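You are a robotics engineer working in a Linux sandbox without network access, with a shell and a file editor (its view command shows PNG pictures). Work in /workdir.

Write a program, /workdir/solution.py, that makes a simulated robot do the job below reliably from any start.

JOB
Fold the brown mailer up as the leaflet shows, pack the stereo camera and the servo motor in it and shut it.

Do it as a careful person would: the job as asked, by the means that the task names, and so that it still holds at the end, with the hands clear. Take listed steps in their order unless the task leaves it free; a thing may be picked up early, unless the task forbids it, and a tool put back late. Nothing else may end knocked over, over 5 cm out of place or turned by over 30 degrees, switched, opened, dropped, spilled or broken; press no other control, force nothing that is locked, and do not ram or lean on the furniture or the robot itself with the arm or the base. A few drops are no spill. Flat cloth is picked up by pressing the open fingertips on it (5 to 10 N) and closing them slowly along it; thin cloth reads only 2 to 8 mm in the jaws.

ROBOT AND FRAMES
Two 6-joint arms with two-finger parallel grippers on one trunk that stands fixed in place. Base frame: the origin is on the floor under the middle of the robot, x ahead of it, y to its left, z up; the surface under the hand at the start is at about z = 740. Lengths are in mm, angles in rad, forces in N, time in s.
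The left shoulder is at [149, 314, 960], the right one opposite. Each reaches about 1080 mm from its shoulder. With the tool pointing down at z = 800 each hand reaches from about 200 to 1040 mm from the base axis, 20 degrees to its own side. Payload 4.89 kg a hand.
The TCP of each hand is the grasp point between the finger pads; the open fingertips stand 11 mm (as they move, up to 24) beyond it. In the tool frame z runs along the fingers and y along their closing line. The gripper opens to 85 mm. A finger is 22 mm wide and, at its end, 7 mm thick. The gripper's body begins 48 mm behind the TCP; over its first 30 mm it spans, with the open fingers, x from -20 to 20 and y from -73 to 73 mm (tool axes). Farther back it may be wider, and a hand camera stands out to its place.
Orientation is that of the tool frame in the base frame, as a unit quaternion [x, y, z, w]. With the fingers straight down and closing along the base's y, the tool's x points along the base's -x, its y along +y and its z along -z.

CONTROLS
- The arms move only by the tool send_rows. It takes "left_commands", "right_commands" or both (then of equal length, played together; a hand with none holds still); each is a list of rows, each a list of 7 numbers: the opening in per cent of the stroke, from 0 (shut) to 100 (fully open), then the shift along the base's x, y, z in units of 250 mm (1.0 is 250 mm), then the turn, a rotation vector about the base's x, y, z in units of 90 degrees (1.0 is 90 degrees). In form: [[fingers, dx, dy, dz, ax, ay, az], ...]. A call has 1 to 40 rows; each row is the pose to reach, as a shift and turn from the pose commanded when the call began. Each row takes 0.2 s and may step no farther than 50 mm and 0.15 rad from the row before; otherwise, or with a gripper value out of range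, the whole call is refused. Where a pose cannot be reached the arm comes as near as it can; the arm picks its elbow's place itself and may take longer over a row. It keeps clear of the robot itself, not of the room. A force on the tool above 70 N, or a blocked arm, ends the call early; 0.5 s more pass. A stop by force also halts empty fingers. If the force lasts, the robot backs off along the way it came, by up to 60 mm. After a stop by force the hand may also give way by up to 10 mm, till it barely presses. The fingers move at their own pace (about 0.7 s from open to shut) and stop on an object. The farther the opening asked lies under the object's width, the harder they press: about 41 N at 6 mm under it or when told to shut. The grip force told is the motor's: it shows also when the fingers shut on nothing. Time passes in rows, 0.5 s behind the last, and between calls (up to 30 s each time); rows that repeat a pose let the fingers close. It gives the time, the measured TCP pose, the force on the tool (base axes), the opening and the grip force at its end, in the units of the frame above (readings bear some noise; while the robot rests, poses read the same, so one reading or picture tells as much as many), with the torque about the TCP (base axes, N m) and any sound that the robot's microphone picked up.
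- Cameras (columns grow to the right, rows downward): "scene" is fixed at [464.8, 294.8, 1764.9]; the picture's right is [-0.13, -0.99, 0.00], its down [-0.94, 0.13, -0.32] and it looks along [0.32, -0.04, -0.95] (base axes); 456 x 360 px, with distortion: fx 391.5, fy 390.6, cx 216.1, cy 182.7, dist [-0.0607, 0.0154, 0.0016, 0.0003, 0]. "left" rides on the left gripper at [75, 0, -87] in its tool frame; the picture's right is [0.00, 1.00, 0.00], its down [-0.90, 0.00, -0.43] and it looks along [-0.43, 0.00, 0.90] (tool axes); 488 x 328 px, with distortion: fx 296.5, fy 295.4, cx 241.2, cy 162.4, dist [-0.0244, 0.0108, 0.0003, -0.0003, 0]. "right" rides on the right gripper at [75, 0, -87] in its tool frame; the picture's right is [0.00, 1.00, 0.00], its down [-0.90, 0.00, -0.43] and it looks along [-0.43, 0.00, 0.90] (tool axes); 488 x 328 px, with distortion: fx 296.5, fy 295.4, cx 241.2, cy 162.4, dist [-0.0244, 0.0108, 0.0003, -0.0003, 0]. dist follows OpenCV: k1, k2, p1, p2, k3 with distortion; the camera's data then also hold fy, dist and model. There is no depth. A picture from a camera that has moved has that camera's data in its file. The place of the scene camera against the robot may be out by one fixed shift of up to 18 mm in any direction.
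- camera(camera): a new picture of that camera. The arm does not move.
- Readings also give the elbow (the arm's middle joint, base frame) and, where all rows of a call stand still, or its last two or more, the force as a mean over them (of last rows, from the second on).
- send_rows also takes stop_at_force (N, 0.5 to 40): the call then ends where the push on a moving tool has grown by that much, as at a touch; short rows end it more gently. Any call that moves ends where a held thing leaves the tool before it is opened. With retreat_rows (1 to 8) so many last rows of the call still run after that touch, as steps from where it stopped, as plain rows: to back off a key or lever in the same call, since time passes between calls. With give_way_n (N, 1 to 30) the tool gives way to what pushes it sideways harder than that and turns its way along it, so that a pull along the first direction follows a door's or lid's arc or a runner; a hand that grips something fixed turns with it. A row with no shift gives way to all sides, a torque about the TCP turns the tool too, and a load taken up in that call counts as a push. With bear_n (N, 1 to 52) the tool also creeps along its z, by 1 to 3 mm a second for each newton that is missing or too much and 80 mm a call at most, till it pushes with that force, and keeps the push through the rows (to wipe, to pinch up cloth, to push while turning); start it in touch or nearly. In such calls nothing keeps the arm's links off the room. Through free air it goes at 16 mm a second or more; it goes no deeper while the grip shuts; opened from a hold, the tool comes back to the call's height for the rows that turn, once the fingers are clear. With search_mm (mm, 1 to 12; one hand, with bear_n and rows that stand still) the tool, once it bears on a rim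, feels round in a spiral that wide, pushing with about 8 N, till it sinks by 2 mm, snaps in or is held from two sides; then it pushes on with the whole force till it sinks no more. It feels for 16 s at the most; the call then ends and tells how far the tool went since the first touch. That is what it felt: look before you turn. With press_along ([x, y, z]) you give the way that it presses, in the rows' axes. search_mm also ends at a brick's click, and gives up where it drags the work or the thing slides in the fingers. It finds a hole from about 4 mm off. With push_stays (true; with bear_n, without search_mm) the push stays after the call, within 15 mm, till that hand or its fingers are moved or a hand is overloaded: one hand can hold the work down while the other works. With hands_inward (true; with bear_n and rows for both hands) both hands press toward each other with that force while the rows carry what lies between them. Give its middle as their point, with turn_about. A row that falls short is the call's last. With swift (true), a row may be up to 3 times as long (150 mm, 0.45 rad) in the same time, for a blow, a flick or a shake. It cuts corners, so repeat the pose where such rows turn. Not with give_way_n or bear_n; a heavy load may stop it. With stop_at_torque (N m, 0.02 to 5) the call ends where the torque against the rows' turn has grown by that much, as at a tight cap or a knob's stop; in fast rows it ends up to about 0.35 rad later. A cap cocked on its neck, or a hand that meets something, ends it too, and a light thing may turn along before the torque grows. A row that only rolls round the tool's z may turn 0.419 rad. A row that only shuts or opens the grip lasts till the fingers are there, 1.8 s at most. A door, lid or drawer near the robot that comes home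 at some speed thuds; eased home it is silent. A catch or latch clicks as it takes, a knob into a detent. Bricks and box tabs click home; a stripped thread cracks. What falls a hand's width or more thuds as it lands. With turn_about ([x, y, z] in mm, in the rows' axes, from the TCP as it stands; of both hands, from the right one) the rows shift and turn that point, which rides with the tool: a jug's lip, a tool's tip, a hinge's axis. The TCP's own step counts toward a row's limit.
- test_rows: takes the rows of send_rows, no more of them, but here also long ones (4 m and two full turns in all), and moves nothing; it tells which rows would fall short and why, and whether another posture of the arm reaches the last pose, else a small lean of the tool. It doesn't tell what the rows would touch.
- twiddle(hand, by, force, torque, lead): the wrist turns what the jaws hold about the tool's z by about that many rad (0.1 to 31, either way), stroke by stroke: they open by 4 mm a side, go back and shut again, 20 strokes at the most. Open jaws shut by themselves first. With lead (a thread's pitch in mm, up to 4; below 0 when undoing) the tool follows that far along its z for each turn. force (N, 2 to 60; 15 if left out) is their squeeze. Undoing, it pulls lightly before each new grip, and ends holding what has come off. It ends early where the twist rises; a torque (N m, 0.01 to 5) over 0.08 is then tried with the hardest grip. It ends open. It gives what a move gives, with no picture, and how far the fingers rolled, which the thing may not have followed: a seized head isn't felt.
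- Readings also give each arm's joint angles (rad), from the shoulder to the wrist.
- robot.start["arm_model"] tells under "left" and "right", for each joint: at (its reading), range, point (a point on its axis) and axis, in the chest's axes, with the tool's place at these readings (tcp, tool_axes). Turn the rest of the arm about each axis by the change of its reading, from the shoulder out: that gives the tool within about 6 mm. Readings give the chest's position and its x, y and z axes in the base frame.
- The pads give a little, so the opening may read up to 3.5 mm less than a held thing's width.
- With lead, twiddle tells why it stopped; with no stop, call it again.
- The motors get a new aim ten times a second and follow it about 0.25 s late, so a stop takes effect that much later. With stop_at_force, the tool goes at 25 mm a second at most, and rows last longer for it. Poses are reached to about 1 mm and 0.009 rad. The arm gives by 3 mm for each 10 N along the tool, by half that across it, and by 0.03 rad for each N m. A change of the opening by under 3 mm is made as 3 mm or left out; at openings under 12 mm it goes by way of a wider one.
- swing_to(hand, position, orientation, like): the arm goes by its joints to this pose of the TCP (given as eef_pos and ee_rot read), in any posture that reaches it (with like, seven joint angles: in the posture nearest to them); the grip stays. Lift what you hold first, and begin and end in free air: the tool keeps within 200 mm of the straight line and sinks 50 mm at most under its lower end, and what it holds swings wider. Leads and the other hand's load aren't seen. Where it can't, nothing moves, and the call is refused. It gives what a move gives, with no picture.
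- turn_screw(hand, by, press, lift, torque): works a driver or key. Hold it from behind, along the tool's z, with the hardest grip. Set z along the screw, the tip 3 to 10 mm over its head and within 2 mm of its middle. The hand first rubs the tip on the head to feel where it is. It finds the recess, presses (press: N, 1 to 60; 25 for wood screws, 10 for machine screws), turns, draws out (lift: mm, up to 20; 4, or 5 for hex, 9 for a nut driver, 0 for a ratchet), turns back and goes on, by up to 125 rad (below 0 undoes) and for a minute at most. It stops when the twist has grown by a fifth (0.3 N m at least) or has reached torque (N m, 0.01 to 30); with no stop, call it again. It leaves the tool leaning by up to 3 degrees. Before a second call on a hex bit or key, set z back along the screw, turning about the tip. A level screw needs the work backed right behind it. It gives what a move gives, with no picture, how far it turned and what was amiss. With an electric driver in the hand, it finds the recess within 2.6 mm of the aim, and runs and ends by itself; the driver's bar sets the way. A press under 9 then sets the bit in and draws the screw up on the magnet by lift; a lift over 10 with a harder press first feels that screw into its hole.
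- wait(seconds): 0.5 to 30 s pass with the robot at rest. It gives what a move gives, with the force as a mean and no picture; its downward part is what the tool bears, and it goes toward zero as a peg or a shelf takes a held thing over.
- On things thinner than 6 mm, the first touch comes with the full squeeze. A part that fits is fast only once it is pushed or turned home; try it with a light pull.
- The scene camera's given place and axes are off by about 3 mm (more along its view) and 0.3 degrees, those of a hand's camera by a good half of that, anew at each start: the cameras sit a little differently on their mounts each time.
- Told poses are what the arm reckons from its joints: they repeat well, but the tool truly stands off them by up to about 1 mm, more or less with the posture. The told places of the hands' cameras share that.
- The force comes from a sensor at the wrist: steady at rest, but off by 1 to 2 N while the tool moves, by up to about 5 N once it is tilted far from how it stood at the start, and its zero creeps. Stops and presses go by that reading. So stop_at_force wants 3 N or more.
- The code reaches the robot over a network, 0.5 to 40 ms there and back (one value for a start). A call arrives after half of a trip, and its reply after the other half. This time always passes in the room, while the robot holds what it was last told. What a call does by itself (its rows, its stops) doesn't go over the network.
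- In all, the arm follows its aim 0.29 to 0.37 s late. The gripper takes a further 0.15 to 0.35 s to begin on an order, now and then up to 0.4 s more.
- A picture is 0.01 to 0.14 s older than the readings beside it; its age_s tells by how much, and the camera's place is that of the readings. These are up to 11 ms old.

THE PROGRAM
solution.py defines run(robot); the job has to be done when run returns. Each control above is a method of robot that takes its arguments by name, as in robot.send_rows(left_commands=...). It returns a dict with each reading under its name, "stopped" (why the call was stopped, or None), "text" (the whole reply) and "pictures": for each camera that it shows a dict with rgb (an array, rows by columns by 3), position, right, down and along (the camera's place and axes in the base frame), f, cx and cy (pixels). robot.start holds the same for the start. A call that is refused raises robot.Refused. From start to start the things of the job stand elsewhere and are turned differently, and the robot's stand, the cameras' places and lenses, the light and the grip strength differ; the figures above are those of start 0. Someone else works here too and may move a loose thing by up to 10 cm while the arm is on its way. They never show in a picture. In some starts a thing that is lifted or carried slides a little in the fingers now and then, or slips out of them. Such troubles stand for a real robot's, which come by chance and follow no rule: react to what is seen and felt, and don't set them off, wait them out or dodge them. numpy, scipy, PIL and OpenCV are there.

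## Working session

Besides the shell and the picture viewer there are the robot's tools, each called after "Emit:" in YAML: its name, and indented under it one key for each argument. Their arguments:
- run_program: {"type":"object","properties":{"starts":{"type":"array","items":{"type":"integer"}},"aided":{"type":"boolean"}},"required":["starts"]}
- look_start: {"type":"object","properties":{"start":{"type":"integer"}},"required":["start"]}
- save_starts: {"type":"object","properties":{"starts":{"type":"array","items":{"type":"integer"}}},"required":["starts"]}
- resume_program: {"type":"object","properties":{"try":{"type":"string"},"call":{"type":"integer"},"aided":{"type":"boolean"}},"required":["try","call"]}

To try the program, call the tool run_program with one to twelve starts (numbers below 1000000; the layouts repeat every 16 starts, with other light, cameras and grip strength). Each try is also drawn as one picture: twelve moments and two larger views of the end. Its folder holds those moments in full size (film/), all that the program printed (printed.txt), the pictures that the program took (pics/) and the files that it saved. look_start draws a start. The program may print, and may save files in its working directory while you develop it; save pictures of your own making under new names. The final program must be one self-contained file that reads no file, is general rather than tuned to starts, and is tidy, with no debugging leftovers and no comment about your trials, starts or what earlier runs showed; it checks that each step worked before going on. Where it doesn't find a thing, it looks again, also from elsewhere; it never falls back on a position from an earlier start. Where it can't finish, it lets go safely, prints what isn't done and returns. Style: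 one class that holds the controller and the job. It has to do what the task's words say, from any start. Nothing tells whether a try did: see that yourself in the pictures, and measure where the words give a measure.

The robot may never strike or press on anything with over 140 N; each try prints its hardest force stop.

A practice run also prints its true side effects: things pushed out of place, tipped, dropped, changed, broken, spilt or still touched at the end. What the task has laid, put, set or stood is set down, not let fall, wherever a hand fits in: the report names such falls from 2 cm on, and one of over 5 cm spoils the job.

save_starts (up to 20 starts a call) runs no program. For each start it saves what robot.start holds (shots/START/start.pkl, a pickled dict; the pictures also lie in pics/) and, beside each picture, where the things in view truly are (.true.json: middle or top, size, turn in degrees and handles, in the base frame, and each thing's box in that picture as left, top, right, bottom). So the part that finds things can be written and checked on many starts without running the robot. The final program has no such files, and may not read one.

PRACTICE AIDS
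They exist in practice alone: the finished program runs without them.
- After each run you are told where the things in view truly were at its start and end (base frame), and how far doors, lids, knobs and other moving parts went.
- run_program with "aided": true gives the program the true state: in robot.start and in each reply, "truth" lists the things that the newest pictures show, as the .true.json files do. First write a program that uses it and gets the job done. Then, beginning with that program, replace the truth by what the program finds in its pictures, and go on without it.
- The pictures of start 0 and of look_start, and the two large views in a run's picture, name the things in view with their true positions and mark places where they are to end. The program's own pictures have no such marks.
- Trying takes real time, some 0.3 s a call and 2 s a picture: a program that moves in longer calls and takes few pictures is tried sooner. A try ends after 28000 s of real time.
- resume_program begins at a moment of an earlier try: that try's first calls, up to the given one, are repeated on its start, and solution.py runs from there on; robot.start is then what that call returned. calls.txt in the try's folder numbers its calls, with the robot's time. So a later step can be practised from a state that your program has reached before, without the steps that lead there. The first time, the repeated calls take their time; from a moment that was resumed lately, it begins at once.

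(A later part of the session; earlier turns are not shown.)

```bash
cd /workdir && cat dev/sim.py dev/mock.py dev/t2.py; sed -n '/def roll_side/,$p' runs/029_start11/solution.py | head -90
```

```text
"""Rough mock-up of the mailer and the two hands, from measurements."""
import numpy as np, mujoco, pickle, cv2
from scipy.spatial.transform import Rotation as Rot
from PIL import Image
AM=pickle.load(open('/workdir/shots/0/start.pkl','rb'))['arm_model']
J=[0,1,3,4,5,6]
def fk(h,q):
    a=AM[h]; R=np.eye(3); t=np.zeros(3); pts=[]; ax=[]
    for k,j in enumerate(J):
        p=np.array(a['point'][j]); w=np.array(a['axis'][j]); w/=np.linalg.norm(w)
        pts.append(R@p+t); ax.append(R@w)
        S=Rot.from_rotvec(w*(q[k]-a['at'][j])).as_matrix(); t=R@(p-S@p)+t; R=R@S
    up=np.array([0,0,960.])
    return R@a['tcp']+t+up,R@Rot.from_matrix(np.array(a['tool_axes']).T).as_matrix(),np.array(pts)+up,np.array(ax)
def ik(h,p,R,q):
    q=np.array(q,float)
    for it in range(60):
        P,S,pts,ax=fk(h,q); e=np.r_[(p-P)/300,Rot.from_matrix(R@S.T).as_rotvec()]
        if np.abs(e).max()<1e-4: break
        Jm=np.vstack([np.cross(ax,P-pts).T/300,ax.T]); q+=np.clip(np.linalg.solve(Jm.T@Jm+1e-4*np.eye(6),Jm.T@e),-.3,.3)
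    return q,np.abs(e).max()
def capsules(h,q):
    P,S,p,a=fk(h,q); el=p[2]+a[2]*((p[1]-p[2])@a[2]); w1=p[3]+a[3]*((p[2]-p[3])@a[3]); z=S[:,2]; n=(p[4]-w1)/np.linalg.norm(p[4]-w1); c=P-242*z; d=(c-p[4])/np.linalg.norm(c-p[4])
    return [(p[1],el,58),(el,p[2],58),(p[2],w1,45),(w1-n*20,p[4],43),(p[4]-d*20,c,41),(c-z*20,P-z*170,41)]
def fmt(v): return ' '.join('%.6g'%x for x in np.ravel(v))
MESH=[]
def hull(pts,extra=''):
    MESH.append('<mesh name="m%d" vertex="%s"/>'%(len(MESH),fmt(np.array(pts)/1000))); return '<geom type="mesh" mesh="m%d" %s/>'%(len(MESH)-1,extra)
def box(lo,hi,extra=''):
    lo,hi=np.array(lo)/1000,np.array(hi)/1000; return '<geom type="box" pos="%s" size="%s" %s/>'%(fmt((lo+hi)/2),fmt(abs(hi-lo)/2),extra)
def plate(poly): return hull([(x,y,z) for x,y in poly for z in(-1.45,1.45)],'class="card"')
CREASE={}
def panel(name,piv,axis,L,polys,kids=''):
    CREASE[name]=L
    return '<body name="%s"><joint name="%s" pos="%s" axis="%s" stiffness="%g" damping="%g" armature="2e-5" range="-2 3.2"/>%s%s</body>'%(name,name,fmt(np.r_[piv,0]/1000),fmt(axis),.84*L/1000,.012*L/1000,''.join(plate(p) for p in polys),kids)
def rectp(a,b,c,d): return [(a,c),(b,c),(b,d),(a,d)]
EAR=[(0,2.5),(46,2.5),(49.5,5),(49.5,41),(23,55.5),(0,57)]
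def mailer_xml():
    S=(('r',1),('l',-1))
    ears=lambda n,t:''.join(panel(c+n+'e',[85*s,0],[0,-s,0],55,[[(s*(85+a),t*(54+h)) for a,h in EAR]]) for c,s in S)
    x=panel('fw',[0,-54],[-1,0,0],170,[rectp(-85,85,-112.5,-54)],ears('f',-1))
    wings=''.join(panel(c+'lw',[77*s,0],[0,-s,0],95,[[(s*a,v) for a,v in[(77,116),(83,116.5),(98,126),(114,141),(126.5,160),(126.5,194),(77,211)]]]) for c,s in S)
    tuck=panel('tf',[0,217.5],[1,0,0],146,[[(s*a,v) for s in(1,-1) for a,v in[(73,217.5),(73,251),(67,265),(53,270.5)]]])
    x+=panel('bw',[0,54],[1,0,0],170,[rectp(-85,85,54,113)],ears('b',1)+panel('l',[0,113],[1,0,0],154,[rectp(-77,77,113,217.5)],wings+tuck))
    for c,s in S:
        inner=panel(c+'iw',[154*s,0],[0,-s,0],102,[[(154*s,-51),(211*s,-48),(211*s,48),(154*s,51)]])
        x+=panel(c+'ow',[88*s,0],[0,-s,0],108,[rectp(88*s,147*s,-55,55)],panel(c+'wt',[147*s,0],[0,-s,0],104,[rectp(147*s,154*s,-52,52)],inner))
    return '<body name="base"><freejoint name="base"/>%s%s</body>'%(plate(rectp(-88,88,-54,54)),x)
def hand_xml(h):
    G='class="%s"'%h; f=''
    for n,s in(('a',1),('b',-1)):
        H=lambda pts,w,e='':hull([(x,s*y,z) for y,z in pts for x in(-w,w)],G+e)
        pad=box([-11,s*42.6,-26.5],[11,s*49,11],G+' rgba=".7 .7 .8 1" name="%spad%s"'%(h,n))
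        fol=H([(49,5),(55,4),(74,-38),(70,-46),(46,-38),(46,-27)],9)
        jt=lambda k,y,z:'<joint name="%s%s%s" pos="0 %g %g" axis="%d 0 0" armature=".002" damping=".05"/>'%(h,n,k,s*y/1000,z/1000,s)
        f+='<body gravcomp="1">'+jt(1,13.2,-77.5)+H([(6,-80),(15,-86),(56,-36),(45,-27)],19)+'<body gravcomp="1">'+jt(2,50.2,-33.5)+pad+fol+'</body></body>'
        f+='<body gravcomp="1">'+jt(3,30.6,-83.5)+H([(56,-92),(69,-94),(76,-38),(62,-34)],13)+H([(30,-90),(60,-92),(60,-75),(30,-77)],6)+'</body>'
    g=hull([(x,s*y,z) for y,z in[(22,-50),(42,-83),(36,-103)] for s in(1,-1) for x in(-14,14)],G)+'<geom %s type="cylinder" size=".038 .045" pos="0 0 -.147"/>'%G
    g+=box([-55,-16,-122],[-30,16,-85],G)+'<geom %s type="box" size=".015 .016 .015" pos=".083 0 -.101" euler="0 -.45 0" rgba=".8 .3 .3 1"/><geom %s type="capsule" size=".006" fromto=".035 0 -.123 .075 0 -.106"/>'%(G,G)
    return '<body name="%s" gravcomp="1"><joint type="free" name="%s" armature=".02"/><geom type="sphere" size=".001" pos="0 0 -.12" mass="1.6" contype="0" conaffinity="0"/><site name="%s"/>%s%s</body><body name="%sT" mocap="true"><site name="%sT"/></body>'%(h,h,h,g,f,h,h)+''.join('<body mocap="true" name="%sC%d"><geom name="%sC%d" type="capsule" size=".04 .1" contype="0" conaffinity="0" rgba=".5 .6 .75 1" group="1"/></body>'%(h,k,h,k) for k in range(6))
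NAMES={'fw':'front wall','bw':'back wall','l':'lid','tf':'tuck flap'}
for c,w in(('l','left'),('r','right')):
    for k,v in(('fe','front ear'),('be','back ear'),('lw','lid wing'),('ow','outer wall'),('wt','wall top'),('iw','inner wall')): NAMES[c+k]=w+' '+v
class Sim:
    class Refused(Exception): pass
    def __init__(s,c=(440,55),yaw=-90,sets={},mu=.7,mut=.6,keep=.48,leaflet=True):
        MESH.clear(); eq=act=''
        for h in('left','right'):
            for k in range(6): act+='<position name="%s%d" site="%s" refsite="%sT" gear="%s" kp="%g" kv="%g"/>'%(h,k,h,h,fmt(np.eye(6)[k]),[6600,6600,3300,33,33,33][k],[200,200,150,1.3,1.3,1.3][k])
            act+='<position name="%sg" joint="%sa1" kp="60" kv="2" forcerange="-4.5 4.5"/>'%(h,h)
            for j,sg in(('a2',-1),('a3',1),('b1',1),('b2',-1),('b3',1)): eq+='<joint joint1="%s%s" joint2="%sa1" polycoef="0 %d 0 0 0" solref=".002 1" solimp=".99 .999 .001"/>'%(h,j,h,sg)
        bodies=mailer_xml()+hand_xml('left')+hand_xml('right')
        if leaflet: bodies+=hull([(x,y,z) for x in(530,980) for y,z in[(-150,740),(-345,1005),(-345,740)]],'name="leaflet" contype="0" conaffinity="0" rgba="1 1 1 1"')
        xml='''<mujoco><compiler angle="radian"/><option noslip_iterations="3" timestep=".001" integrator="implicitfast" cone="elliptic" impratio="10"/>
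<default><geom solref=".003 1" solimp=".95 .99 .001"/><default class="card"><geom density="170" friction=".45" rgba=".8 .6 .38 1" contype="1" conaffinity="15"/></default>
<default class="left"><geom contype="2" conaffinity="1" density="500" friction="%g" rgba=".3 .35 .3 1"/></default><default class="right"><geom contype="4" conaffinity="1" density="500" friction="%g" rgba=".3 .3 .4 1"/></default></default>
<asset>%s</asset><worldbody><geom name="table" type="plane" size="2 2 .1" pos="0 0 .74" contype="8" conaffinity="7" friction="%g" rgba=".85 .85 .8 1"/>%s</worldbody><equality>%s</equality><actuator>%s</actuator></mujoco>'''%(mu,mu,''.join(MESH),mut,bodies,eq,act)
        s.m=m=mujoco.MjModel.from_xml_string(xml); s.d=d=mujoco.MjData(m); s.keep=keep
        d.joint('base').qpos[:]=np.r_[c[0]/1000,c[1]/1000,.7415,np.cos(np.radians(yaw/2)),0,0,np.sin(np.radians(yaw/2))]
        s.adr=np.array([m.joint(n).qposadr[0] for n in CREASE]); s.names=list(CREASE)
        for n,a in sets.items(): d.joint(n).qpos[0]=m.qpos_spring[m.joint(n).qposadr[0]]=np.radians(a)
        s.cmd={}; s.q={}; s.g={}; s.gap={}; s.frames=[]; s.warn={}; s.tag=''; s.latched=set()
        for h,y in(('left',300),('right',-200)):
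            s.cmd[h]=(np.array([450,y,1080.]),np.diag([-1.,1,-1])); s.q[h]=np.array(AM[h]['at'])[J]; s.g[h]=s.gap[h]=85.
            d.joint(h).qpos[:]=np.r_[s.cmd[h][0]/1000,0,0,1,0]; s.aim(h,*s.cmd[h]); s.arm(h)
        s.geoms={h:[g for g in range(m.ngeom) if m.geom_contype[g]==(2 if h=='left' else 4)] for h in s.cmd}
        s.caps={h:[m.geom('%sC%d'%(h,k)).id for k in range(6)] for h in s.cmd}; s.cards=[g for g in range(m.ngeom) if m.geom_contype[g]==1]
        s.step(.1); s.start=s.reply(None); s.start['arm_model']=AM
    def aim(s,h,p,R):
        i=s.m.body(h+'T').mocapid[0]; s.d.mocap_pos[i]=p/1000; s.d.mocap_quat[i]=Rot.from_matrix(R).as_quat(scalar_first=True)
    def note(s,k,v):
        k=(s.tag,k); s.warn[k]=min(s.warn.get(k,1e9),round(float(v),2))
    def arm(s,h):
        q,e=ik(h,*s.cmd[h],s.q[h]); s.q[h]=q; rg=np.array(AM[h]['range'])[J]; mg=np.minimum(q-rg[:,0],rg[:,1]-q)
        if e>1e-3: s.note(h+' unreachable',-e)
        if mg.min()<.15: s.note(h+' joint %d'%(mg.argmin()+1),mg.min())
        if abs(np.sin(q[4]))<.35: s.note(h+' singular',abs(np.sin(q[4])))
        for k,(a,b,r) in enumerate(capsules(h,q)):
            i=s.m.body('%sC%d'%(h,k)).mocapid[0]; s.d.mocap_pos[i]=(a+b)/2000; g=s.m.geom('%sC%d'%(h,k)); g.size[:2]=r/1000,np.linalg.norm(b-a)/2000; s.m.geom_rbound[g.id]=g.size[:2].sum()
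            s.d.mocap_quat[i]=Rot.align_vectors([b-a],[[0,0,1]])[0].as_quat(scalar_first=True)
    def cloud(s,geoms):
        m,d=s.m,s.d; P=[];I=[]
        if not hasattr(s,'loc'): s.loc={}
        for g in geoms:
            if g not in s.loc:
                t=m.geom_type[g]; z=m.geom_size[g]
                if t==7: k=m.geom_dataid[g]; v=m.mesh_vert[m.mesh_vertadr[k]:m.mesh_vertadr[k]+m.mesh_vertnum[k]]
                elif t==6: v=np.array([[a,b,c] for a in(-1,1) for b in(-1,1) for c in(-1,1)])*z
                else: v=np.array([[z[0]*np.cos(a),z[0]*np.sin(a),c*z[1]] for a in np.arange(16)*np.pi/8 for c in(-1,1)])
                from scipy.spatial import ConvexHull
                out=[]
                for a,b,c in v[ConvexHull(v).simplices]:
                    n=int(max(np.linalg.norm(a-b),np.linalg.norm(a-c),np.linalg.norm(c-b))/.004)+1
                    out+=[a+(b-a)*i/n+(c-a)*j/n for i in range(n+1) for j in range(n+1-i)]
                out=np.array(out); s.loc[g]=out[np.unique(np.round(out/.004),axis=0,return_index=True)[1]]
            P.append(s.loc[g]@d.geom_xmat[g].reshape(3,3).T+d.geom_xpos[g]); I.append(np.full(len(P[-1]),g))
        return np.vstack(P)*1000,np.concatenate(I)
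    def name(s,g,h): return ['palm','body','box','cam','rod','link','pad','hull','coupler','driver','link','pad','hull','coupler','driver'][g-s.geoms[h][0]]
    def clear(s):
        from scipy.spatial import cKDTree as T
        C={h:s.cloud(s.geoms[h]) for h in s.cmd}; K=s.cloud(s.cards); s.C,s.K=C,T(K[0])
        B={h:np.array([[*(a+(b-a)*t),r,k] for k,(a,b,r) in enumerate(capsules(h,s.q[h])) for t in np.linspace(0,1,2+int(np.linalg.norm(b-a)/20))]) for h in s.cmd}
        TR=T(C['right'][0]); dd,ii=TR.query(C['left'][0],distance_upper_bound=25); k=dd.argmin()
        if dd[k]<25: s.note('hands %s %s'%(s.name(C['left'][1][k],'left'),s.name(C['right'][1][ii[k]],'right')),dd[k])
        L,R=B['left'],B['right']; D=np.linalg.norm(L[:,None,:3]-R[None,:,:3],axis=2)-L[:,None,3]-R[None,:,3]; a,b=np.unravel_index(D.argmin(),D.shape)
        v=min(D.min(),(TR.query(L[:,:3])[0]-L[:,3]).min(),(T(C['left'][0]).query(R[:,:3])[0]-R[:,3]).min())
        if v<30: s.note('arms',v)
        A=np.vstack([L,R]); v=(A[:,2]-A[:,3]).min()-740
        if v<30: s.note('arm-table',v)
        v=(s.K.query(A[:,:3])[0]-A[:,3]).min()
        if v<12: s.note('arm-card',v)
        for h in s.cmd:
            P,I=C[h]; far=np.array([s.name(g,h) not in('pad','hull') for g in s.geoms[h]])[I-s.geoms[h][0]]
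            dd,ii=s.K.query(P[far],distance_upper_bound=8); k=dd.argmin()
            if dd[k]<6: s.note('touch %s %s %s'%(h,s.name(I[far][k],h),s.m.body(s.m.geom_bodyid[K[1][ii[k]]]).name),dd[k])
            if P[far][:,2].min()<748: s.note('hand-table '+h,P[far][:,2].min()-740)
        X=np.vstack([A[:,:4],np.c_[np.vstack([C[h][0][::20] for h in C]),np.zeros(len(C['left'][0][::20])*2)]]); nrm=np.array([0,265,195])/329.
        v=(np.linalg.norm(np.maximum(np.c_[540-X[:,0],(X[:,:3]-[0,-150,740])@nrm,X[:,2]-1005,-345-X[:,1]],0),axis=1)-X[:,3]).min()
        if v<25: s.note('leaflet',v)
    def step(s,T):
        m,d=s.m,s.d
        for k in range(int(round(T/.02))):
            for h in s.cmd:
                s.gap[h]+=np.clip(s.g[h]-s.gap[h],-2.4,2.4); g=s.gap[h] if s.gap[h]>.1 else -3
                d.actuator(h+'g').ctrl=.6992-np.arcsin((g/2-5.55)/57.5)
            th=d.qpos[s.adr]; st=m.qpos_spring[s.adr]; up=s.keep*th-.1
            m.qpos_spring[s.adr]=np.where((up>st)&(th>0),st+(up-st)*.06,np.where(th<st-.45,st+(th+.45-st)*.03,st))
            mujoco.mj_step(m,d,20)
            for c in'lr':
                a=np.degrees([d.joint(c+k).qpos[0] for k in('ow','wt','iw')])
                if c not in s.latched and abs(a-90).max()<15 and abs(a.sum()-270)<5:
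                    s.latched.add(c); s.sound='a click'
                    for k in('ow','wt','iw'): j=m.joint(c+k); j.stiffness=3.; j.damping=.01; m.qpos_spring[j.qposadr[0]]=np.pi/2
    def force(s,h):
        R=s.d.site(h+'T').xmat.reshape(3,3); return -R@np.array([s.d.actuator(h+str(k)).force[0] for k in range(3)])
    def angles(s): return {n:int(round(np.degrees(s.d.qpos[a]))) for n,a in zip(s.names,s.adr)}
    def reply(s,stop):
        r={'stopped':stop,'text':getattr(s,'sound',''),'time_s':round(s.d.time,1),'pictures':{}}; s.sound=''
        for h in s.cmd:
            r[h+'_eef_pos']=list(s.d.site(h).xpos*1000); r[h+'_ee_rot']=list(Rot.from_matrix(s.d.site(h).xmat.reshape(3,3)).as_quat()); r[h+'_force']=list(s.force(h))
            r[h+'_finger_gap']=round(max(0,2*(57.5*np.sin(.6992-s.d.joint(h+'a1').qpos[0])+5.55)),1); r[h+'_joint angles']=list(np.insert(s.q[h],2,0))
        b=s.d.body('base'); R=b.xmat.reshape(3,3)
        r['truth']=[{'name':'brown mailer','centre':list(np.round(b.xpos*1000,1)),'yaw':round(np.degrees(np.arctan2(R[1,0],R[0,0])),1),'tilt':round(np.degrees(np.arccos(min(1,R[2,2]))))}]+[{'name':'brown mailer '+NAMES[n],'now':a} for n,a in s.angles().items()]
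        return r
    def send_rows(s,left_commands=None,right_commands=None,stop_at_force=None,**kw):
        C={h:c for h,c in(('left',left_commands),('right',right_commands)) if c}; base=dict(s.cmd); f0={h:s.force(h) for h in C}
        for i in range(len(next(iter(C.values())))):
            old=dict(s.cmd); new={}; n=10
            for h,c in C.items():
                r=np.array(c[i]); s.g[h]=r[0]*.85; new[h]=(base[h][0]+r[1:4]*250,Rot.from_rotvec(r[4:]*np.pi/2).as_matrix()@base[h][1])
                dist=np.linalg.norm(new[h][0]-old[h][0]); assert dist<=50.01 and Rot.from_matrix(new[h][1]@old[h][1].T).magnitude()<=.1501
                if stop_at_force: n=max(n,int(dist/.5))
            rv={h:Rot.from_matrix(new[h][1]@old[h][1].T).as_rotvec() for h in C}
            for k in range(1,n+1):
                for h in C: s.cmd[h]=(old[h][0]+(new[h][0]-old[h][0])*k/n,Rot.from_rotvec(rv[h]*k/n).as_matrix()@old[h][1]); s.aim(h,*s.cmd[h])
                s.step(.02)
                for h in C:
                    if np.linalg.norm(s.force(h))>70 or (stop_at_force and np.linalg.norm(s.force(h)-f0[h])>stop_at_force):
                        s.cmd[h]=(s.d.site(h).xpos*1000,s.cmd[h][1]); s.aim(h,*s.cmd[h]); s.step(.5); return s.reply('stopped in row %d (%s hand): the force on the tool changed by as much as was asked'%(i+1,h))
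            for h in C: s.arm(h)
            s.clear()
            for h in s.cmd:
                f=np.linalg.norm(s.force(h))
                if f>25: s.note(h+' force',-f)
        s.step(.5); return s.reply(None)
    def wait(s,seconds): s.step(min(seconds,2)); return s.reply(None)
    def camera(s,camera): r=s.reply(None); r['pictures']={camera:{}}; return r
    def shot(s,tag='',eye=(250,-300,220),at=(0,0,45),f=1.25,W=380,H=300,arms=0):
        b=s.d.body('base'); R=b.xmat.reshape(3,3); R=Rot.from_euler('z',np.arctan2(R[1,0],R[0,0])).as_matrix(); o=np.r_[b.xpos[:2],.74]
        e=o+R@eye/1000; al=o+R@at/1000-e; al/=np.linalg.norm(al); rt=np.cross(al,[0,0,1]); rt/=np.linalg.norm(rt); dn=np.cross(al,rt)
        x,y=np.meshgrid(np.arange(W)-W/2,np.arange(H)-H/2); v=al*f*W+x[...,None]*rt+y[...,None]*dn; v=(v/np.linalg.norm(v,axis=2,keepdims=True)).reshape(-1,3)
        gid=np.zeros(W*H,np.int32); dist=np.zeros(W*H); nrm=np.zeros(W*H*3)
        mujoco.mj_multiRay(s.m,s.d,e,v.ravel(),np.array([1,arms,0,0,0,0],np.uint8),True,-1,gid,dist,nrm,W*H,5.)
        l=-al*.5+np.array([0,0,.8])+rt*.35; im=s.m.geom_rgba[gid,:3]*(.45+.55*np.abs(nrm.reshape(-1,3)@(l/np.linalg.norm(l))))[:,None]; im[gid<0]=1
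        im=im.reshape(H,W,3); g=gid.reshape(H,W); im[1:][g[1:]!=g[:-1]]*=.4; im[:,1:][g[:,1:]!=g[:,:-1]]*=.4
        im=(np.clip(im,0,1)*255).astype(np.uint8); cv2.putText(im,str(tag),(3,14),0,.5,(200,0,0)); s.frames.append(im)
    def film(s,f='/workdir/pics/sim.png',cols=4):
        F=s.frames+[s.frames[0]*0]*(-len(s.frames)%cols); Image.fromarray(np.vstack([np.hstack(F[i:i+cols]) for i in range(0,len(F),cols)])).save(f)
import sys,glob; sys.path.insert(0,'/workdir/dev')
import sim
from sim import Sim
exec(''.join(open(f).read() for f in sorted(glob.glob('/workdir/src/*.py'))),globals())
np.set_printoptions(precision=1,suppress=True,linewidth=200)
def true_box(S):
    b=S.d.body('base'); R=b.xmat.reshape(3,3); return shift(*(b.xpos[:2]*1000),741.5)@spin(W,np.degrees(np.arctan2(R[1,0],R[0,0])))
def make(**k):
    S=Sim(**k); S.start['chest position']=[0,0,960]; b=MailerPacker(S); b.box=true_box(S); b.S=S
    for n,a in k.get('sets',{}).items(): b.folds[LONG[n]]=a
    return b,S
LONG={'fw':'front','bw':'back','l':'lid','tf':'tuck'}
for c,w in(('l','left'),('r','right')):
    for k,v in(('fe','front ear'),('be','back ear'),('lw','wing'),('ow','outer'),('wt','top'),('iw','inner')): LONG[c+k]=w+' '+v
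def rep(b,t=''):
    S=b.S; D=np.linalg.inv(b.box)@true_box(S)
    print(t,' '.join('%s%d'%(k,a) for k,a in S.angles().items() if abs(a)>2),'| d',D[:2,3],'%.1f'%np.degrees(np.arctan2(D[1,0],D[0,0])),'z%.1f'%(S.d.body('base').xpos[2]*1000-741.5),*['%s%s g%.0f'%(h[0],(b.box[:3,:3].T@b.force(h)).round(0),b.now[h+'_finger_gap']) for h in HANDS if np.linalg.norm(b.force(h))>.7])
def hook(b,f):
    old=b.move; n=[0]
    def move(*a,**k):
        r=old(*a,**k); n[0]+=1
        if r: print('STOP',r)
        f(n[0]); return r
    b.move=move
def watch(b):
    """warn where a hand comes near the card while it travels"""
    import mujoco; S=b.S; old=b.travel; oc=S.clear; cur=[None]
    def travel(h,*a,**k):
        cur[0]=h
        try: return old(h,*a,**k)
        finally: cur[0]=None
    def clear():
        oc()
        if cur[0]:
            v=S.K.query(S.C[cur[0]][0],distance_upper_bound=9)[0].min()
            if v<8: S.note('travel '+cur[0],v)
    b.travel=travel; S.clear=clear
def save(b,f):
    import pickle; S=b.S
    pickle.dump((S.d.qpos.copy(),S.m.qpos_spring.copy(),S.m.jnt_stiffness.copy(),S.m.dof_damping.copy(),S.latched,S.cmd,S.q,S.g,S.gap,{k:v for k,v in b.__dict__.items() if k in('aim','gap','box','folds','now')}),open('/tmp/%s.pk'%f,'wb'))
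def load(f,**k):
    import pickle; b,S=make(**k)
    S.d.qpos[:],S.m.qpos_spring[:],S.m.jnt_stiffness[:],S.m.dof_damping[:],S.latched,S.cmd,S.q,S.g,S.gap,d=pickle.load(open('/tmp/%s.pk'%f,'rb')); b.__dict__.update(d)
    for h in HANDS: S.aim(h,*S.cmd[h]); S.arm(h)
    S.step(.2); return b,S
def stiff(S,*names):
    for n in names: j=S.m.joint(n); j.stiffness=3.; j.damping=.01
def heavy(S,kg=2):
    S.m.body('base').mass=kg; S.m.body('base').inertia*=kg/.01
def warns(S,n=14):
    w={}
    for (t,k),v in S.warn.items():
        if 'force' in k or ('joint' in k and v>.08): continue
        kk=(t,k.split()[0] if k.startswith('hands') else k)
        if kk not in w or v<w[kk][1]: w[kk]=(k,v)
    print(*['%s: %s %s'%(t,k,v) for (t,_),(k,v) in list(w.items())[:n]],sep='\n')
import sys; sys.path.insert(0,'/workdir/dev')
from mock import *
b,S=make(c=(420,15),yaw=-90,mu=.9,sets=dict(fw=89,bw=89,rfe=85,rbe=85,lfe=85,lbe=85,row=48,low=40,liw=30,riw=26)); watch(b); stiff(S,'fw','bw'); heavy(S)
view={'eye':(30,-520,260),'at':(0,0,90),'f':1.1,'arms':0}
def sh(t): S.shot(t,**view); rep(b,t)
def hk(k):
    sh('m%d'%k); S.tag='m%d'%(k+1)
hook(b,hk)
try:
    b.fold_top('right'); b.lock_side('right')
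    b.move({'right':[b.on_top('right',86,55,4)]*2})
    b.fold_top('left'); b.back_off('right',80); b.lock_side('left')
finally:
    S.film(cols=5); warns(S)
    def roll_side(self, hand):
        """Pushes the inner wall over the top and down into the mailer, then squeezes it home."""
        s = SIDE[hand]

        def inner_tip(u, w, lean, gap):
            along = spin(U, 8)[:3, :3] @ (-s * sin(lean) * U - cos(lean) * W)
            middle = s * u * U + w * W + gap / 2 * (s * cos(lean) * U - sin(lean) * W)
            return self.box @ frame(middle, along, -V), gap

        self.travel(hand, *inner_tip(210, 105, 45, 0), self.detour(hand))
        self.move({hand: [inner_tip(168, 60, 45, 0), inner_tip(130, 82, 42, 0), inner_tip(88, 98, 32, 0),
                          inner_tip(66, 94, 20, 0), inner_tip(56, 84, 8, 20)]}, step=8)
        self.move({hand: [inner_tip(54, 80, 4, 38), inner_tip(52, 76, 0, 54), inner_tip(49, 56, 0, 54),
                          inner_tip(50, 44, 0, 48), inner_tip(52, 30, 0, 41), inner_tip(55, 16, 0, 37),
                          inner_tip(58, 7, 0, 33)]}, step=5)
        self.move({hand: [inner_tip(u, 7, 0, 87 - u) for u in (60, 63, 66, 69, 72, 75)] + [inner_tip(84.5, 7, 0, 0)] * 5})
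        self.move({hand: [inner_tip(84.5, w, 0, 0) for w in (3, -1, -4, -7, -10, -13, -15, -15, -15, -15, -8, 0, 0)]})

    def seat_tabs(self, hand):
        """Presses the top of a rolled side wall, which drives its tabs into their slots."""
        top = self.box @ frame((83 * SIDE[hand], 0, 60.5), (0, sin(8), -cos(8)), -V)
        self.grip(hand, 24)
        self.move({hand: [(shift(20 * W) @ top, 24)] + [(shift(20 * W) @ top, 0)] * 4}, step=15)
        free = self.force(hand)
        self.move({hand: [(shift(5 * W) @ top, 0)] + [(shift(-depth * W) @ top, 0) for depth in (-2, 1, 4, 7, 10, 12, 12, 12, 12)]})
        self.bear_down(hand, 34, free)
        self.move({hand: [(shift(-4 * W) @ top, 0)] * 2})
        self.bear_down(hand, 17, free)


# ======================================================================= dev harness
import builtins, pickle, base64, traceback, time as _time
np.set_printoptions(precision=1, suppress=True, linewidth=200)
_log = open('log.txt', 'w')
def print(*a, **k):
    builtins.print(*a, **k, file=_log, flush=True)
SHORT = {n: ''.join(w[0] for w in n.split()) for n in CREASES}
TRUE = {'front wall': 'front', 'back wall': 'back', 'lid': 'lid', 'tuck flap': 'tuck'}
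for _s in HANDS:
    for _a, _b in (('front ear', 'front ear'), ('back ear', 'back ear'), ('outer wall', 'outer'), ('wall top', 'top'), ('inner wall', 'inner'), ('lid wing', 'wing')):
        TRUE[f'{_s} {_a}'] = f'{_s} {_b}'
class Counted:
    def __init__(s, robot, n):
        s._r, s.n, s.start, s.Refused, s.truth = robot, n, dict(robot.start), robot.Refused, {}
        s.note(robot.start)
    def note(s, rep):
        t = rep.get('truth')
        if t:
            s.seen = {x['name']: x for x in (t.get('things', t) if isinstance(t, dict) else t)}
            s.truth.update(s.seen)
    def __getattr__(s, name):
        f = getattr(s._r, name)
        def call(**k):
            rep = f(**k); s.n += 1; s.note(rep)
            more = [l for l in rep.get('text', '').split('\n') if l and not l.startswith(('left_', 'right_', 'chest', 'time_s', 'left joints', 'right joints'))]
            if name != 'camera' and more and not (len(more) == 1 and 'mean' in more[0]): print('   [%d]' % s.n, ' | '.join(more)[:260])
            return rep
        return call
class Dev(MailerPacker):
    verbose = False
    def stage(s, name):
        if s.skip and s.skip != name: return False
        s.skip = None
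        if name == STOP: raise StopIteration
        pickle.dump((s.robot.n, {k: v for k, v in s.__dict__.items() if k not in ('robot', 'skip', 'verbose')} | {'now': {k: v for k, v in s.now.items() if k != 'pictures'}}, s.robot.truth), open('state_%s.pk' % name, 'wb'))
        print('== %s call %d t %.0f' % (name, s.robot.n, s.now['time_s']))
        return True
    def true_box(s):
        t = s.robot.truth['brown mailer']
        return shift(*t['centre'][:2], s.table + HALF_CARD) @ spin(W, t['yaw'])
    def true_folds(s):
        return {TRUE[n[13:]]: t['now'] for n, t in s.robot.seen.items() if n[13:] in TRUE}
    def tell(s, tag='', cam='scene'):
        s.robot.camera(camera=cam); s.told(tag)
    def told(s, tag=''):
        if 'brown mailer' not in s.robot.truth: return
        D = np.linalg.inv(s.box) @ s.true_box(); t = s.robot.truth['brown mailer']
        print('  T', tag, ' '.join('%s%d' % (SHORT[k], a) for k, a in sorted(s.true_folds().items()) if abs(a) > 2), '| d', D[:2, 3], '%.0f' % np.degrees(np.arctan2(D[1, 0], D[0, 0])),
              'z%.0f tilt%s' % (t['centre'][2], t.get('tilt')), '' if 'brown mailer' in s.robot.seen else 'UNSEEN', *s.hands())
    def hands(s, which=None):
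        return ['%s%s g%.1f/%.0f' % (h[0].upper(), (s.box[:3, :3].T @ s.force(h)).round(0), s.now[h + '_finger_gap'], s.now[h + '_gripper_force']) for h in which or HANDS if which or np.linalg.norm(s.force(h)) > 1.5]
    def move(s, ways, *a, **k):
        r = super().move(ways, *a, **k)
        if s.verbose:
            print('   m%d' % s.robot.n, *[apply(np.linalg.inv(s.box), s.tips(h)[:3, 3]) for h in ways], *s.hands(ways), *[x for x in s.hands() if x[0].lower() not in [h[0] for h in ways]])
        return r
    def peek(s, hand, eye, at, down=-W, via=()):
        """aim a hand camera (box frame)"""
        eye, at = apply(s.box, eye), apply(s.box, at)
        along = unit(at - eye); dn = s.box[:3, :3] @ np.array(down, float); dn = unit(dn - along * (dn @ along))
```

```bash
cd /workdir && for r in 025 026 028 032; do echo "--- $r"; cut -c1-150 runs/${r}_start11/log.txt | tail -48; done
```

```text
--- 025
== low call 164 t 385
   m165 [77.  0.  7.] R[-1.  0.  0.] g40.3/0 L[ 2. -1. 10.] g14.0/0
  T down f89 lbe86 lfe84 li32 lo38 rbe89 rfe89 ri65 ro88 rt90 | d [0. 2.] 1 z742 tilt0  L[ 2. -1. 10.] g14.0/0
   m167 [72.  0.  7.] R[ 4. -0.  2.] g9.2/26 L[-0. -0. 10.] g14.0/0
  T sq f90 lbe96 lfe96 li32 lo39 rbe89 rfe89 ri110 ro90 rt69 | d [-12.   2.] 0 z741 tilt0  L[-0. -0. 10.] g14.0/0 R[ 4. -0.  2.] g9.2/26
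   m169 [76.  0.  7.] R[-4. -0.  1.] g9.2/26 L[2. 0. 9.] g14.0/0
  T u76 f90 lbe95 lfe95 li32 lo39 rbe89 rfe89 ri110 ro90 rt69 | d [-11.   3.] 0 z741 tilt0  L[2. 0. 9.] g14.0/0 R[-4. -0.  1.] g9.2/26
   m171 [80.  0.  7.] R[-4. -1.  1.] g9.2/26 L[ 1. -0.  9.] g14.0/0
  T u80 f90 lbe89 lfe89 li32 lo39 rbe89 rfe89 ri110 ro90 rt69 | d [-6.  3.] 0 z741 tilt0  L[ 1. -0.  9.] g14.0/0 R[-4. -1.  1.] g9.2/26
   m173 [84.  0.  7.] R[-6.  0.  1.] g9.2/26 L[ 3. -1. 10.] g14.0/0
  T u84 f90 lbe86 lfe85 li32 lo39 rbe89 rfe89 ri110 ro90 rt69 | d [-3.  3.] 0 z741 tilt0  L[ 3. -1. 10.] g14.0/0 R[-6.  0.  1.] g9.2/26
   m175 [88.  0.  7.] R[-9. -0.  1.] g9.2/26 L[ 5. -1. 10.] g13.7/0
  T u88 f90 lbe86 lfe84 li32 lo35 rbe89 rfe89 ri110 ro90 rt69 | d [0. 3.] 0 z742 tilt0  L[ 5. -1. 10.] g13.7/0 R[-9. -0.  1.] g9.2/26
   m177 [84.  0.  7.] R[ 1. -0.  4.] g9.2/26 L[ 3. -1. 10.] g13.7/0
   m178 [84.  0. 10.] R[-1. -0. -2.] g9.2/26 L[ 1. -0. 10.] g13.7/0
  T lift f90 lbe86 lfe84 li32 lo35 rbe89 rfe89 ri110 ro90 rt69 | d [-1.  3.] 0 z743 tilt1  L[ 1. -0. 10.] g13.7/0 R[-1. -0. -2.] g9.2/26
   m180 [84.  0.  7.] R[ 2. -1.  1.] g9.2/26 L[ 2. -0. 10.] g13.7/0
   m181 [84.  0.  7.] R[-0. -1. -0.] g30.5/0 L[ 1. -1. 10.] g13.7/0
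  T opened f90 lbe86 lfe84 li32 lo35 rbe89 rfe89 ri106 ro89 rt72 | d [-1.  3.] 0 z742 tilt0  L[ 1. -1. 10.] g13.7/0
== end call 182 t 399
--- 026
== low call 182 t 399
   m183 [84.  0. 22.] R[-1. -0.  0.] g30.5/0 L[ 1.  0. 10.] g13.7/0
   m184 [84.  0. 22.] R[-1. -1. -0.] g9.2/25 L[ 1. -0. 10.] g14.0/0
  T sq f90 lbe86 lfe85 li32 lo35 rfe89 ri106 ro89 rt74 | d [-1.  3.] 0 z742 tilt0  L[ 1. -0. 10.] g14.0/0
   m186 [84.  0. 19.] R[ 0. -1.  7.] g9.2/26 L[ 2. -0. 10.] g14.0/0
  T w19 f90 lbe86 lfe85 li32 lo35 rfe89 ri106 ro90 rt74 | d [-1.  3.] 0 z741 tilt0  L[ 2. -0. 10.] g14.0/0 R[ 0. -1.  7.] g9.2/26
   m188 [84.  0. 16.] R[ 1. -4. 14.] g9.2/26 L[2. 0. 9.] g13.7/0
  T w16 f90 lbe86 lfe85 li32 lo35 rfe89 ri105 ro90 rt74 | d [-1.  3.] 0 z741 tilt0  L[2. 0. 9.] g13.7/0 R[ 1. -4. 14.] g9.2/26
   m190 [84.  0. 12.] R[ 3. -5. 23.] g9.2/26 L[2. 0. 9.] g13.7/0
  T w12 f90 lbe86 lfe85 li32 lo35 rfe89 ri105 ro90 rt75 | d [-1.  3.] 0 z741 tilt0  L[2. 0. 9.] g13.7/0 R[ 3. -5. 23.] g9.2/26
   m192 [84.  0. 12.] R[-1.  1.  0.] g30.5/0 L[ 1. -0. 10.] g14.0/0
  T opened f90 lbe86 lfe85 li32 lo35 rfe89 ri103 ro89 rt75 | d [-1.  3.] 0 z742 tilt0  L[ 1. -0. 10.] g14.0/0
== top call 193 t 409
   m194 [83.  0. 66.] R[-0. -0.  0.] g0.0/20 L[ 1. -1. 10.] g14.0/0
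  T above lbe86 lfe85 li31 lo35 rfe89 ri103 ro89 rt75 | d [-1.  3.] 0 z742 tilt0  L[ 1. -1. 10.] g14.0/0
   [196] heard: click, click
   m196 [83.  0. 60.] R[-1. -3.  6.] g0.0/16 L[ 2. -0.  9.] g14.0/0
  T w60 lbe86 lfe85 li31 lo35 rfe89 ri98 ro89 rt81 | d [-1.  3.] 0 z741 tilt0  L[ 2. -0.  9.] g14.0/0 R[-1. -3.  6.] g0.0/16
   m198 [83.  0. 56.] R[-1. -3. 15.] g0.0/17 L[1. 0. 9.] g14.0/0
  T w56 lbe86 lfe85 li31 lo35 rfe89 ri98 ro89 rt81 | d [-1.  3.] 0 z741 tilt0  L[1. 0. 9.] g14.0/0 R[-1. -3. 15.] g0.0/17
   m200 [83.  0. 52.] R[-1. -4. 24.] g0.0/16 L[2. 0. 9.] g14.0/0
  T w52 lbe86 lfe85 li31 lo35 rfe89 ri93 ro89 rt86 | d [-1.  3.] 0 z741 tilt0  L[2. 0. 9.] g14.0/0 R[-1. -4. 24.] g0.0/16
   m202 [83.  0. 90.] R[-1.  0.  0.] g0.0/19 L[ 1. -0.  9.] g14.0/0
  T off lbe86 lfe85 li31 lo35 rfe89 ri93 ro89 rt86 | d [-1.  3.] 0 z742 tilt0  L[ 1. -0.  9.] g14.0/0
== end call 203 t 417
--- 028
== low call 154 t 366
  T  b90 f88 lbe85 lfe83 li32 lo36 rfe85 ri4 ro50 | d [1. 2.] 1 z742 tilt1  L[ 1.  0. 11.] g14.0/0
   m156 [210.   0. 105.] R[1. 2. 1.] g0.0/21 L[ 1. -1. 12.] g14.0/0
   m157 [65.9  0.  82.6] R[ 2. -0.  2.] g19.6/0 L[ 1. -1. 11.] g14.0/0
   m158 [74.5  0.   7. ] R[-2. -0.  2.] g33.3/1 L[ 3. -1. 11.] g14.0/0
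   m159 [84.5  0.   7. ] R[-5.  1.  3.] g9.2/20 L[ 2. -1. 10.] g14.3/0
  T rolled f89 lbe86 lfe84 li32 lo38 rfe89 ri110 ro90 rt69 | d [-2.  0.] 0 z741 tilt0  L[ 2. -1. 10.] g14.3/0 R[-5.  1.  3.] g9.2/20
== drag call 160 t 384
   m161 [84.5  0.   3. ] R[-5. -1. 13.] g9.2/20 L[ 2. -0.  9.] g14.3/0
  T w3 f89 lbe86 lfe84 li32 lo38 rfe89 ri110 ro90 rt69 | d [-2.  0.] 0 z741 tilt0  L[ 2. -0.  9.] g14.3/0 R[-5. -1. 13.] g9.2/20
[82.7 -0.1  8.1]
   m163 [84.5  0.  -1. ] R[-3. -3. 23.] g9.2/20 L[ 2. -0.  9.] g14.3/0
  T w-1 f89 lbe86 lfe84 li32 lo38 rfe89 ri109 ro90 rt70 | d [-2.  0.] 0 z741 tilt0  L[ 2. -0.  9.] g14.3/0 R[-3. -3. 23.] g9.2/20
[82.8 -0.   7.9]
   m165 [84.5  0.  -5. ] R[-3. -2. 24.] g9.2/21 L[ 2. -0.  9.] g14.0/0
  T w-5 b91 f89 lbe86 lfe84 li32 lo38 rfe89 ri103 ro89 rt77 | d [-2.  0.] 0 z741 tilt0  L[ 2. -0.  9.] g14.0/0 R[-3. -2. 24.] g9.2/21
[82.9  0.3  3.9]
   m167 [84.5  0.  -9. ] R[-2. -5. 30.] g9.2/20 L[ 2. -0.  9.] g14.0/0
  T w-9 b91 f89 lbe86 lfe84 li32 lo38 rfe89 ri101 ro89 rt79 | d [-2.  0.] 0 z741 tilt0  L[ 2. -0.  9.] g14.0/0 R[-2. -5. 30.] g9.2/20
[82.7  0.6  2.4]
   [169] heard: click, click
   m169 [ 84.5   0.  -13. ] R[-0. -6. 39.] g9.2/21 L[2. 0. 9.] g14.0/0
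  T w-13 b91 f89 lbe86 lfe83 li32 lo38 rfe89 ri100 ro89 rt80 | d [-2.  0.] 0 z741 tilt0  L[2. 0. 9.] g14.0/0 R[-0. -6. 39.] g9.2/21
[82.7  0.7  2.2]
   m171 [84.5  0.   1. ] R[-6.  1.  2.] g9.2/21 L[ 2. -1.  9.] g14.0/0
   m172 [84.5  0.   1. ] R[1. 0. 4.] g30.8/0 L[ 2. -1.  9.] g14.0/0
  T opened b91 f89 lbe86 lfe84 li32 lo38 rfe89 ri99 ro89 rt80 | d [-2. -1.] 0 z741 tilt0  L[ 2. -1.  9.] g14.0/0 R[1. 0. 4.] g30.8/0
== end call 173 t 394
--- 032
== right call 139 t 345
  T  f67 lbe75 lfe74 li31 lo33 rbe76 rfe74 ri24 ro40 | d [ 1. -1.] 0 z742 tilt0  L[ 0. -1. -1.] g19.9/0 R[0. 2. 1.] g2.8/21
  T righted b91 f87 lbe84 lfe77 li31 lo24 l-3 rfe81 ri24 | d [1. 1.] 2 z742 tilt0  L[-1. -1. 13.] g12.9/0 R[1. 2. 1.] g26.0/0
== roll call 148 t 361
  T  b91 f87 lbe84 lfe77 li31 lo24 l-3 rfe81 ri24 | d [1. 1.] 2 z741 tilt0  L[-1. -1. 13.] g12.9/0 R[1. 2. 1.] g26.0/0
   m150 [205. -15.  70.] R[1. 2. 0.] g0.0/21 L[-1. -2. 13.] g12.9/0
  T  b91 f87 lbe84 lfe77 li31 lo24 l-3 ri24 ro36 | d [0. 0.] 0 z742 tilt0  L[-1. -2. 13.] g12.9/0 R[1. 2. 0.] g0.0/21
   m152 [112. -15.  60.] R[ 3.  3. -0.] g0.0/16 L[-1. -1. 13.] g12.9/0
  T  b91 lbe84 lfe77 li31 lo24 rbe88 rfe87 ri24 ro75 | d [0. 0.] 0 z742 tilt1  L[-1. -1. 13.] g12.9/0 R[ 3.  3. -0.] g0.0/16
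   m154 [ 86. -15.  54.] R[-0. -3. 15.] g0.0/16 L[-0. -1. 12.] g12.9/0
  T  b91 lbe87 lfe79 li31 lo25 rbe89 rfe89 ri26 ro89 rt70 | d [-2.   0.1] -1 z741 tilt0  L[-0. -1. 12.] g12.9/0 R[-0. -3. 15.] g0.0/16
== rlock call 155 t 372
   m156 [-89.2  -4.6 118. ] L[ 1. -0. -0.] g12.9/0 R[ 1. -3. 13.] g0.0/16
   m157 [39.9 -8.  99.1] L[ 0. -3. -2.] g0.0/21 R[ 1. -3. 13.] g0.0/16
  T  b81 f81 lfe74 lo25 rfe89 ri25 ro88 rt79 | d [-2.   1.1] -1 z741 tilt0  L[ 0. -3. -2.] g0.0/21 R[ 1. -3. 13.] g0.0/16
   m159 [63.  -8.  20.3] L[-3. -2. -1.] g0.0/21 R[ 0. -0. 11.] g0.0/16
  T  b82 f82 lfe74 lo25 rfe89 ri75 ro88 rt82 | d [-2.   1.1] -1 z742 tilt1  L[-3. -2. -1.] g0.0/21 R[ 0. -0. 11.] g0.0/16
   m161 [79.5 -8.  15.5] L[-12.  -3.  10.] g0.0/21 R[ 7. -1. 14.] g0.0/16
  T  b82 f82 lfe74 lo26 rfe89 ri85 ro88 rt81 | d [5.  0.8] -1 z741 tilt0  L[-12.  -3.  10.] g0.0/21 R[ 7. -1. 14.] g0.0/16
   m163 [ 86.  -15.   49.5] R[ 9. -3. 24.] g0.0/15 L[-12.  -2.   9.] g0.0/21
  T  b82 f82 lfe74 lo26 rfe89 ri85 ro88 rt81 | d [5.  0.8] -1 z741 tilt0  L[-12.  -2.   9.] g0.0/21 R[ 9. -3. 24.] g0.0/15
   m165 [33.3 -8.  82.4] L[ 1. -3. -2.] g0.0/22 R[ 6. -2. 23.] g0.0/16
  T  b82 f82 lfe74 lo26 rfe90 ri85 ro89 rt81 | d [5.1 1.8] -1 z741 tilt0  L[ 1. -3. -2.] g0.0/22 R[ 6. -2. 23.] g0.0/16
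== ltop call 166 t 388
   m167 [ 86. -15.  55.] R[ 4.  0. 11.] g0.0/16 L[ 1. -3. -2.] g0.0/22
   m168 [-205.  -15.   70.] L[ 1. -3. -2.] g0.0/21 R[ 3. -0. 12.] g0.0/16
  T  b82 f82 lfe74 li31 lo26 rbe90 rfe90 ri83 ro89 rt82 | d [4.  0.9] -1 z741 tilt0  L[ 1. -3. -2.] g0.0/21 R[ 3. -0. 12.] g0.0/16
   m170 [-112.  -15.   60.] L[-1. -3. -2.] g0.0/16 R[ 3.  0. 10.] g0.0/16
  T  b83 f83 lfe85 li31 lo72 rfe90 ri82 ro89 rt83 | d [4.  0.9] -1 z741 tilt0  L[-1. -3. -2.] g0.0/16 R[ 3.  0. 10.] g0.0/16
   m172 [-86. -15.  54.] L[ 0. -4. 16.] g0.0/16 R[ 1.  1. 10.] g0.0/16
  T  f83 lbe89 lfe89 li33 lo88 lt84 rfe92 ri49 ro90 rt81 | d [5.1 1.8] -1 z741 tilt0  L[ 0. -4. 16.] g0.0/16 R[ 1.  1. 10.] g0.0/16
== llock call 173 t 403
   m174 [ 91.6 -15.  134.8] R[0. 0. 0.] g0.0/21 L[-0. -3. 15.] g0.0/16
   m175 [-39.9  -8.   99.1] R[1. 2. 1.] g0.0/21 L[-0. -4. 16.] g0.0/15
  T  b83 f83 lbe89 lfe89 li33 lo88 lt84 rfe80 ri49 | d [5.1 1.8] -1 z742 tilt0  L[-0. -4. 16.] g0.0/15 R[1. 2. 1.] g0.0/21
   m177 [-63.   -8.   20.3] R[4. 3. 2.] g0.0/21 L[-1. -3. 15.] g0.0/16
  T  b83 f83 lbe89 lfe89 li72 lo88 lt87 rfe80 ri49 ro49 | d [4.1 1.9] -1 z742 tilt1  L[-1. -3. 15.] g0.0/16 R[4. 3. 2.] g0.0/21
   m179 [-79.5  -8.   15.5] R[21.  2. 12.] g0.0/21 L[-10.  -1.  16.] g0.0/16
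  T  b83 f83 lbe89 lfe89 li78 lo88 lt86 rfe80 ri49 ro49 | d [-2.9  4.1] 0 z741 tilt0  L[-10.  -1.  16.] g0.0/16 R[21.  2. 12.] g0.0/21
   m181 [-86.  -15.   49.5] L[-14.  -2.  30.] g0.0/16 R[21.  3. 11.] g0.0/21
  T  b83 f83 lbe89 lfe89 li78 lo88 lt86 rfe80 ri49 ro49 | d [-2.9  4.1] 0 z741 tilt0  L[-14.  -2.  30.] g0.0/16 R[21.  3. 11.] g0.0/21
   m183 [-33.3  -8.   82.4] R[1. 2. 1.] g0.0/22 L[-8. -2. 30.] g0.0/16
  T  b83 f83 lbe92 lfe92 li81 lo90 lt83 rfe79 ri49 | d [-2.9  4.1] 0 z741 tilt0  L[-8. -2. 30.] g0.0/16 R[1. 2. 1.] g0.0/22
== clear call 184 t 419
   m185 [-90.2 -15.  129.4] L[ 0. -0. -1.] g0.0/21 R[1. 2. 0.] g0.0/21
   m186 [-210.2  -75.   189.4] [ 86.7 -68.  142.4] L[ 1.  0. -1.] g0.0/21 R[1. 1. 0.] g0.0/21
  T clear b67 f69 lfe74 li45 lt50 rbe76 rfe74 ri49 ro45 | d [-1.9  4.1] 0 z741 tilt0  R[1. 1. 0.] g0.0/21
== end call 187 t 422
```

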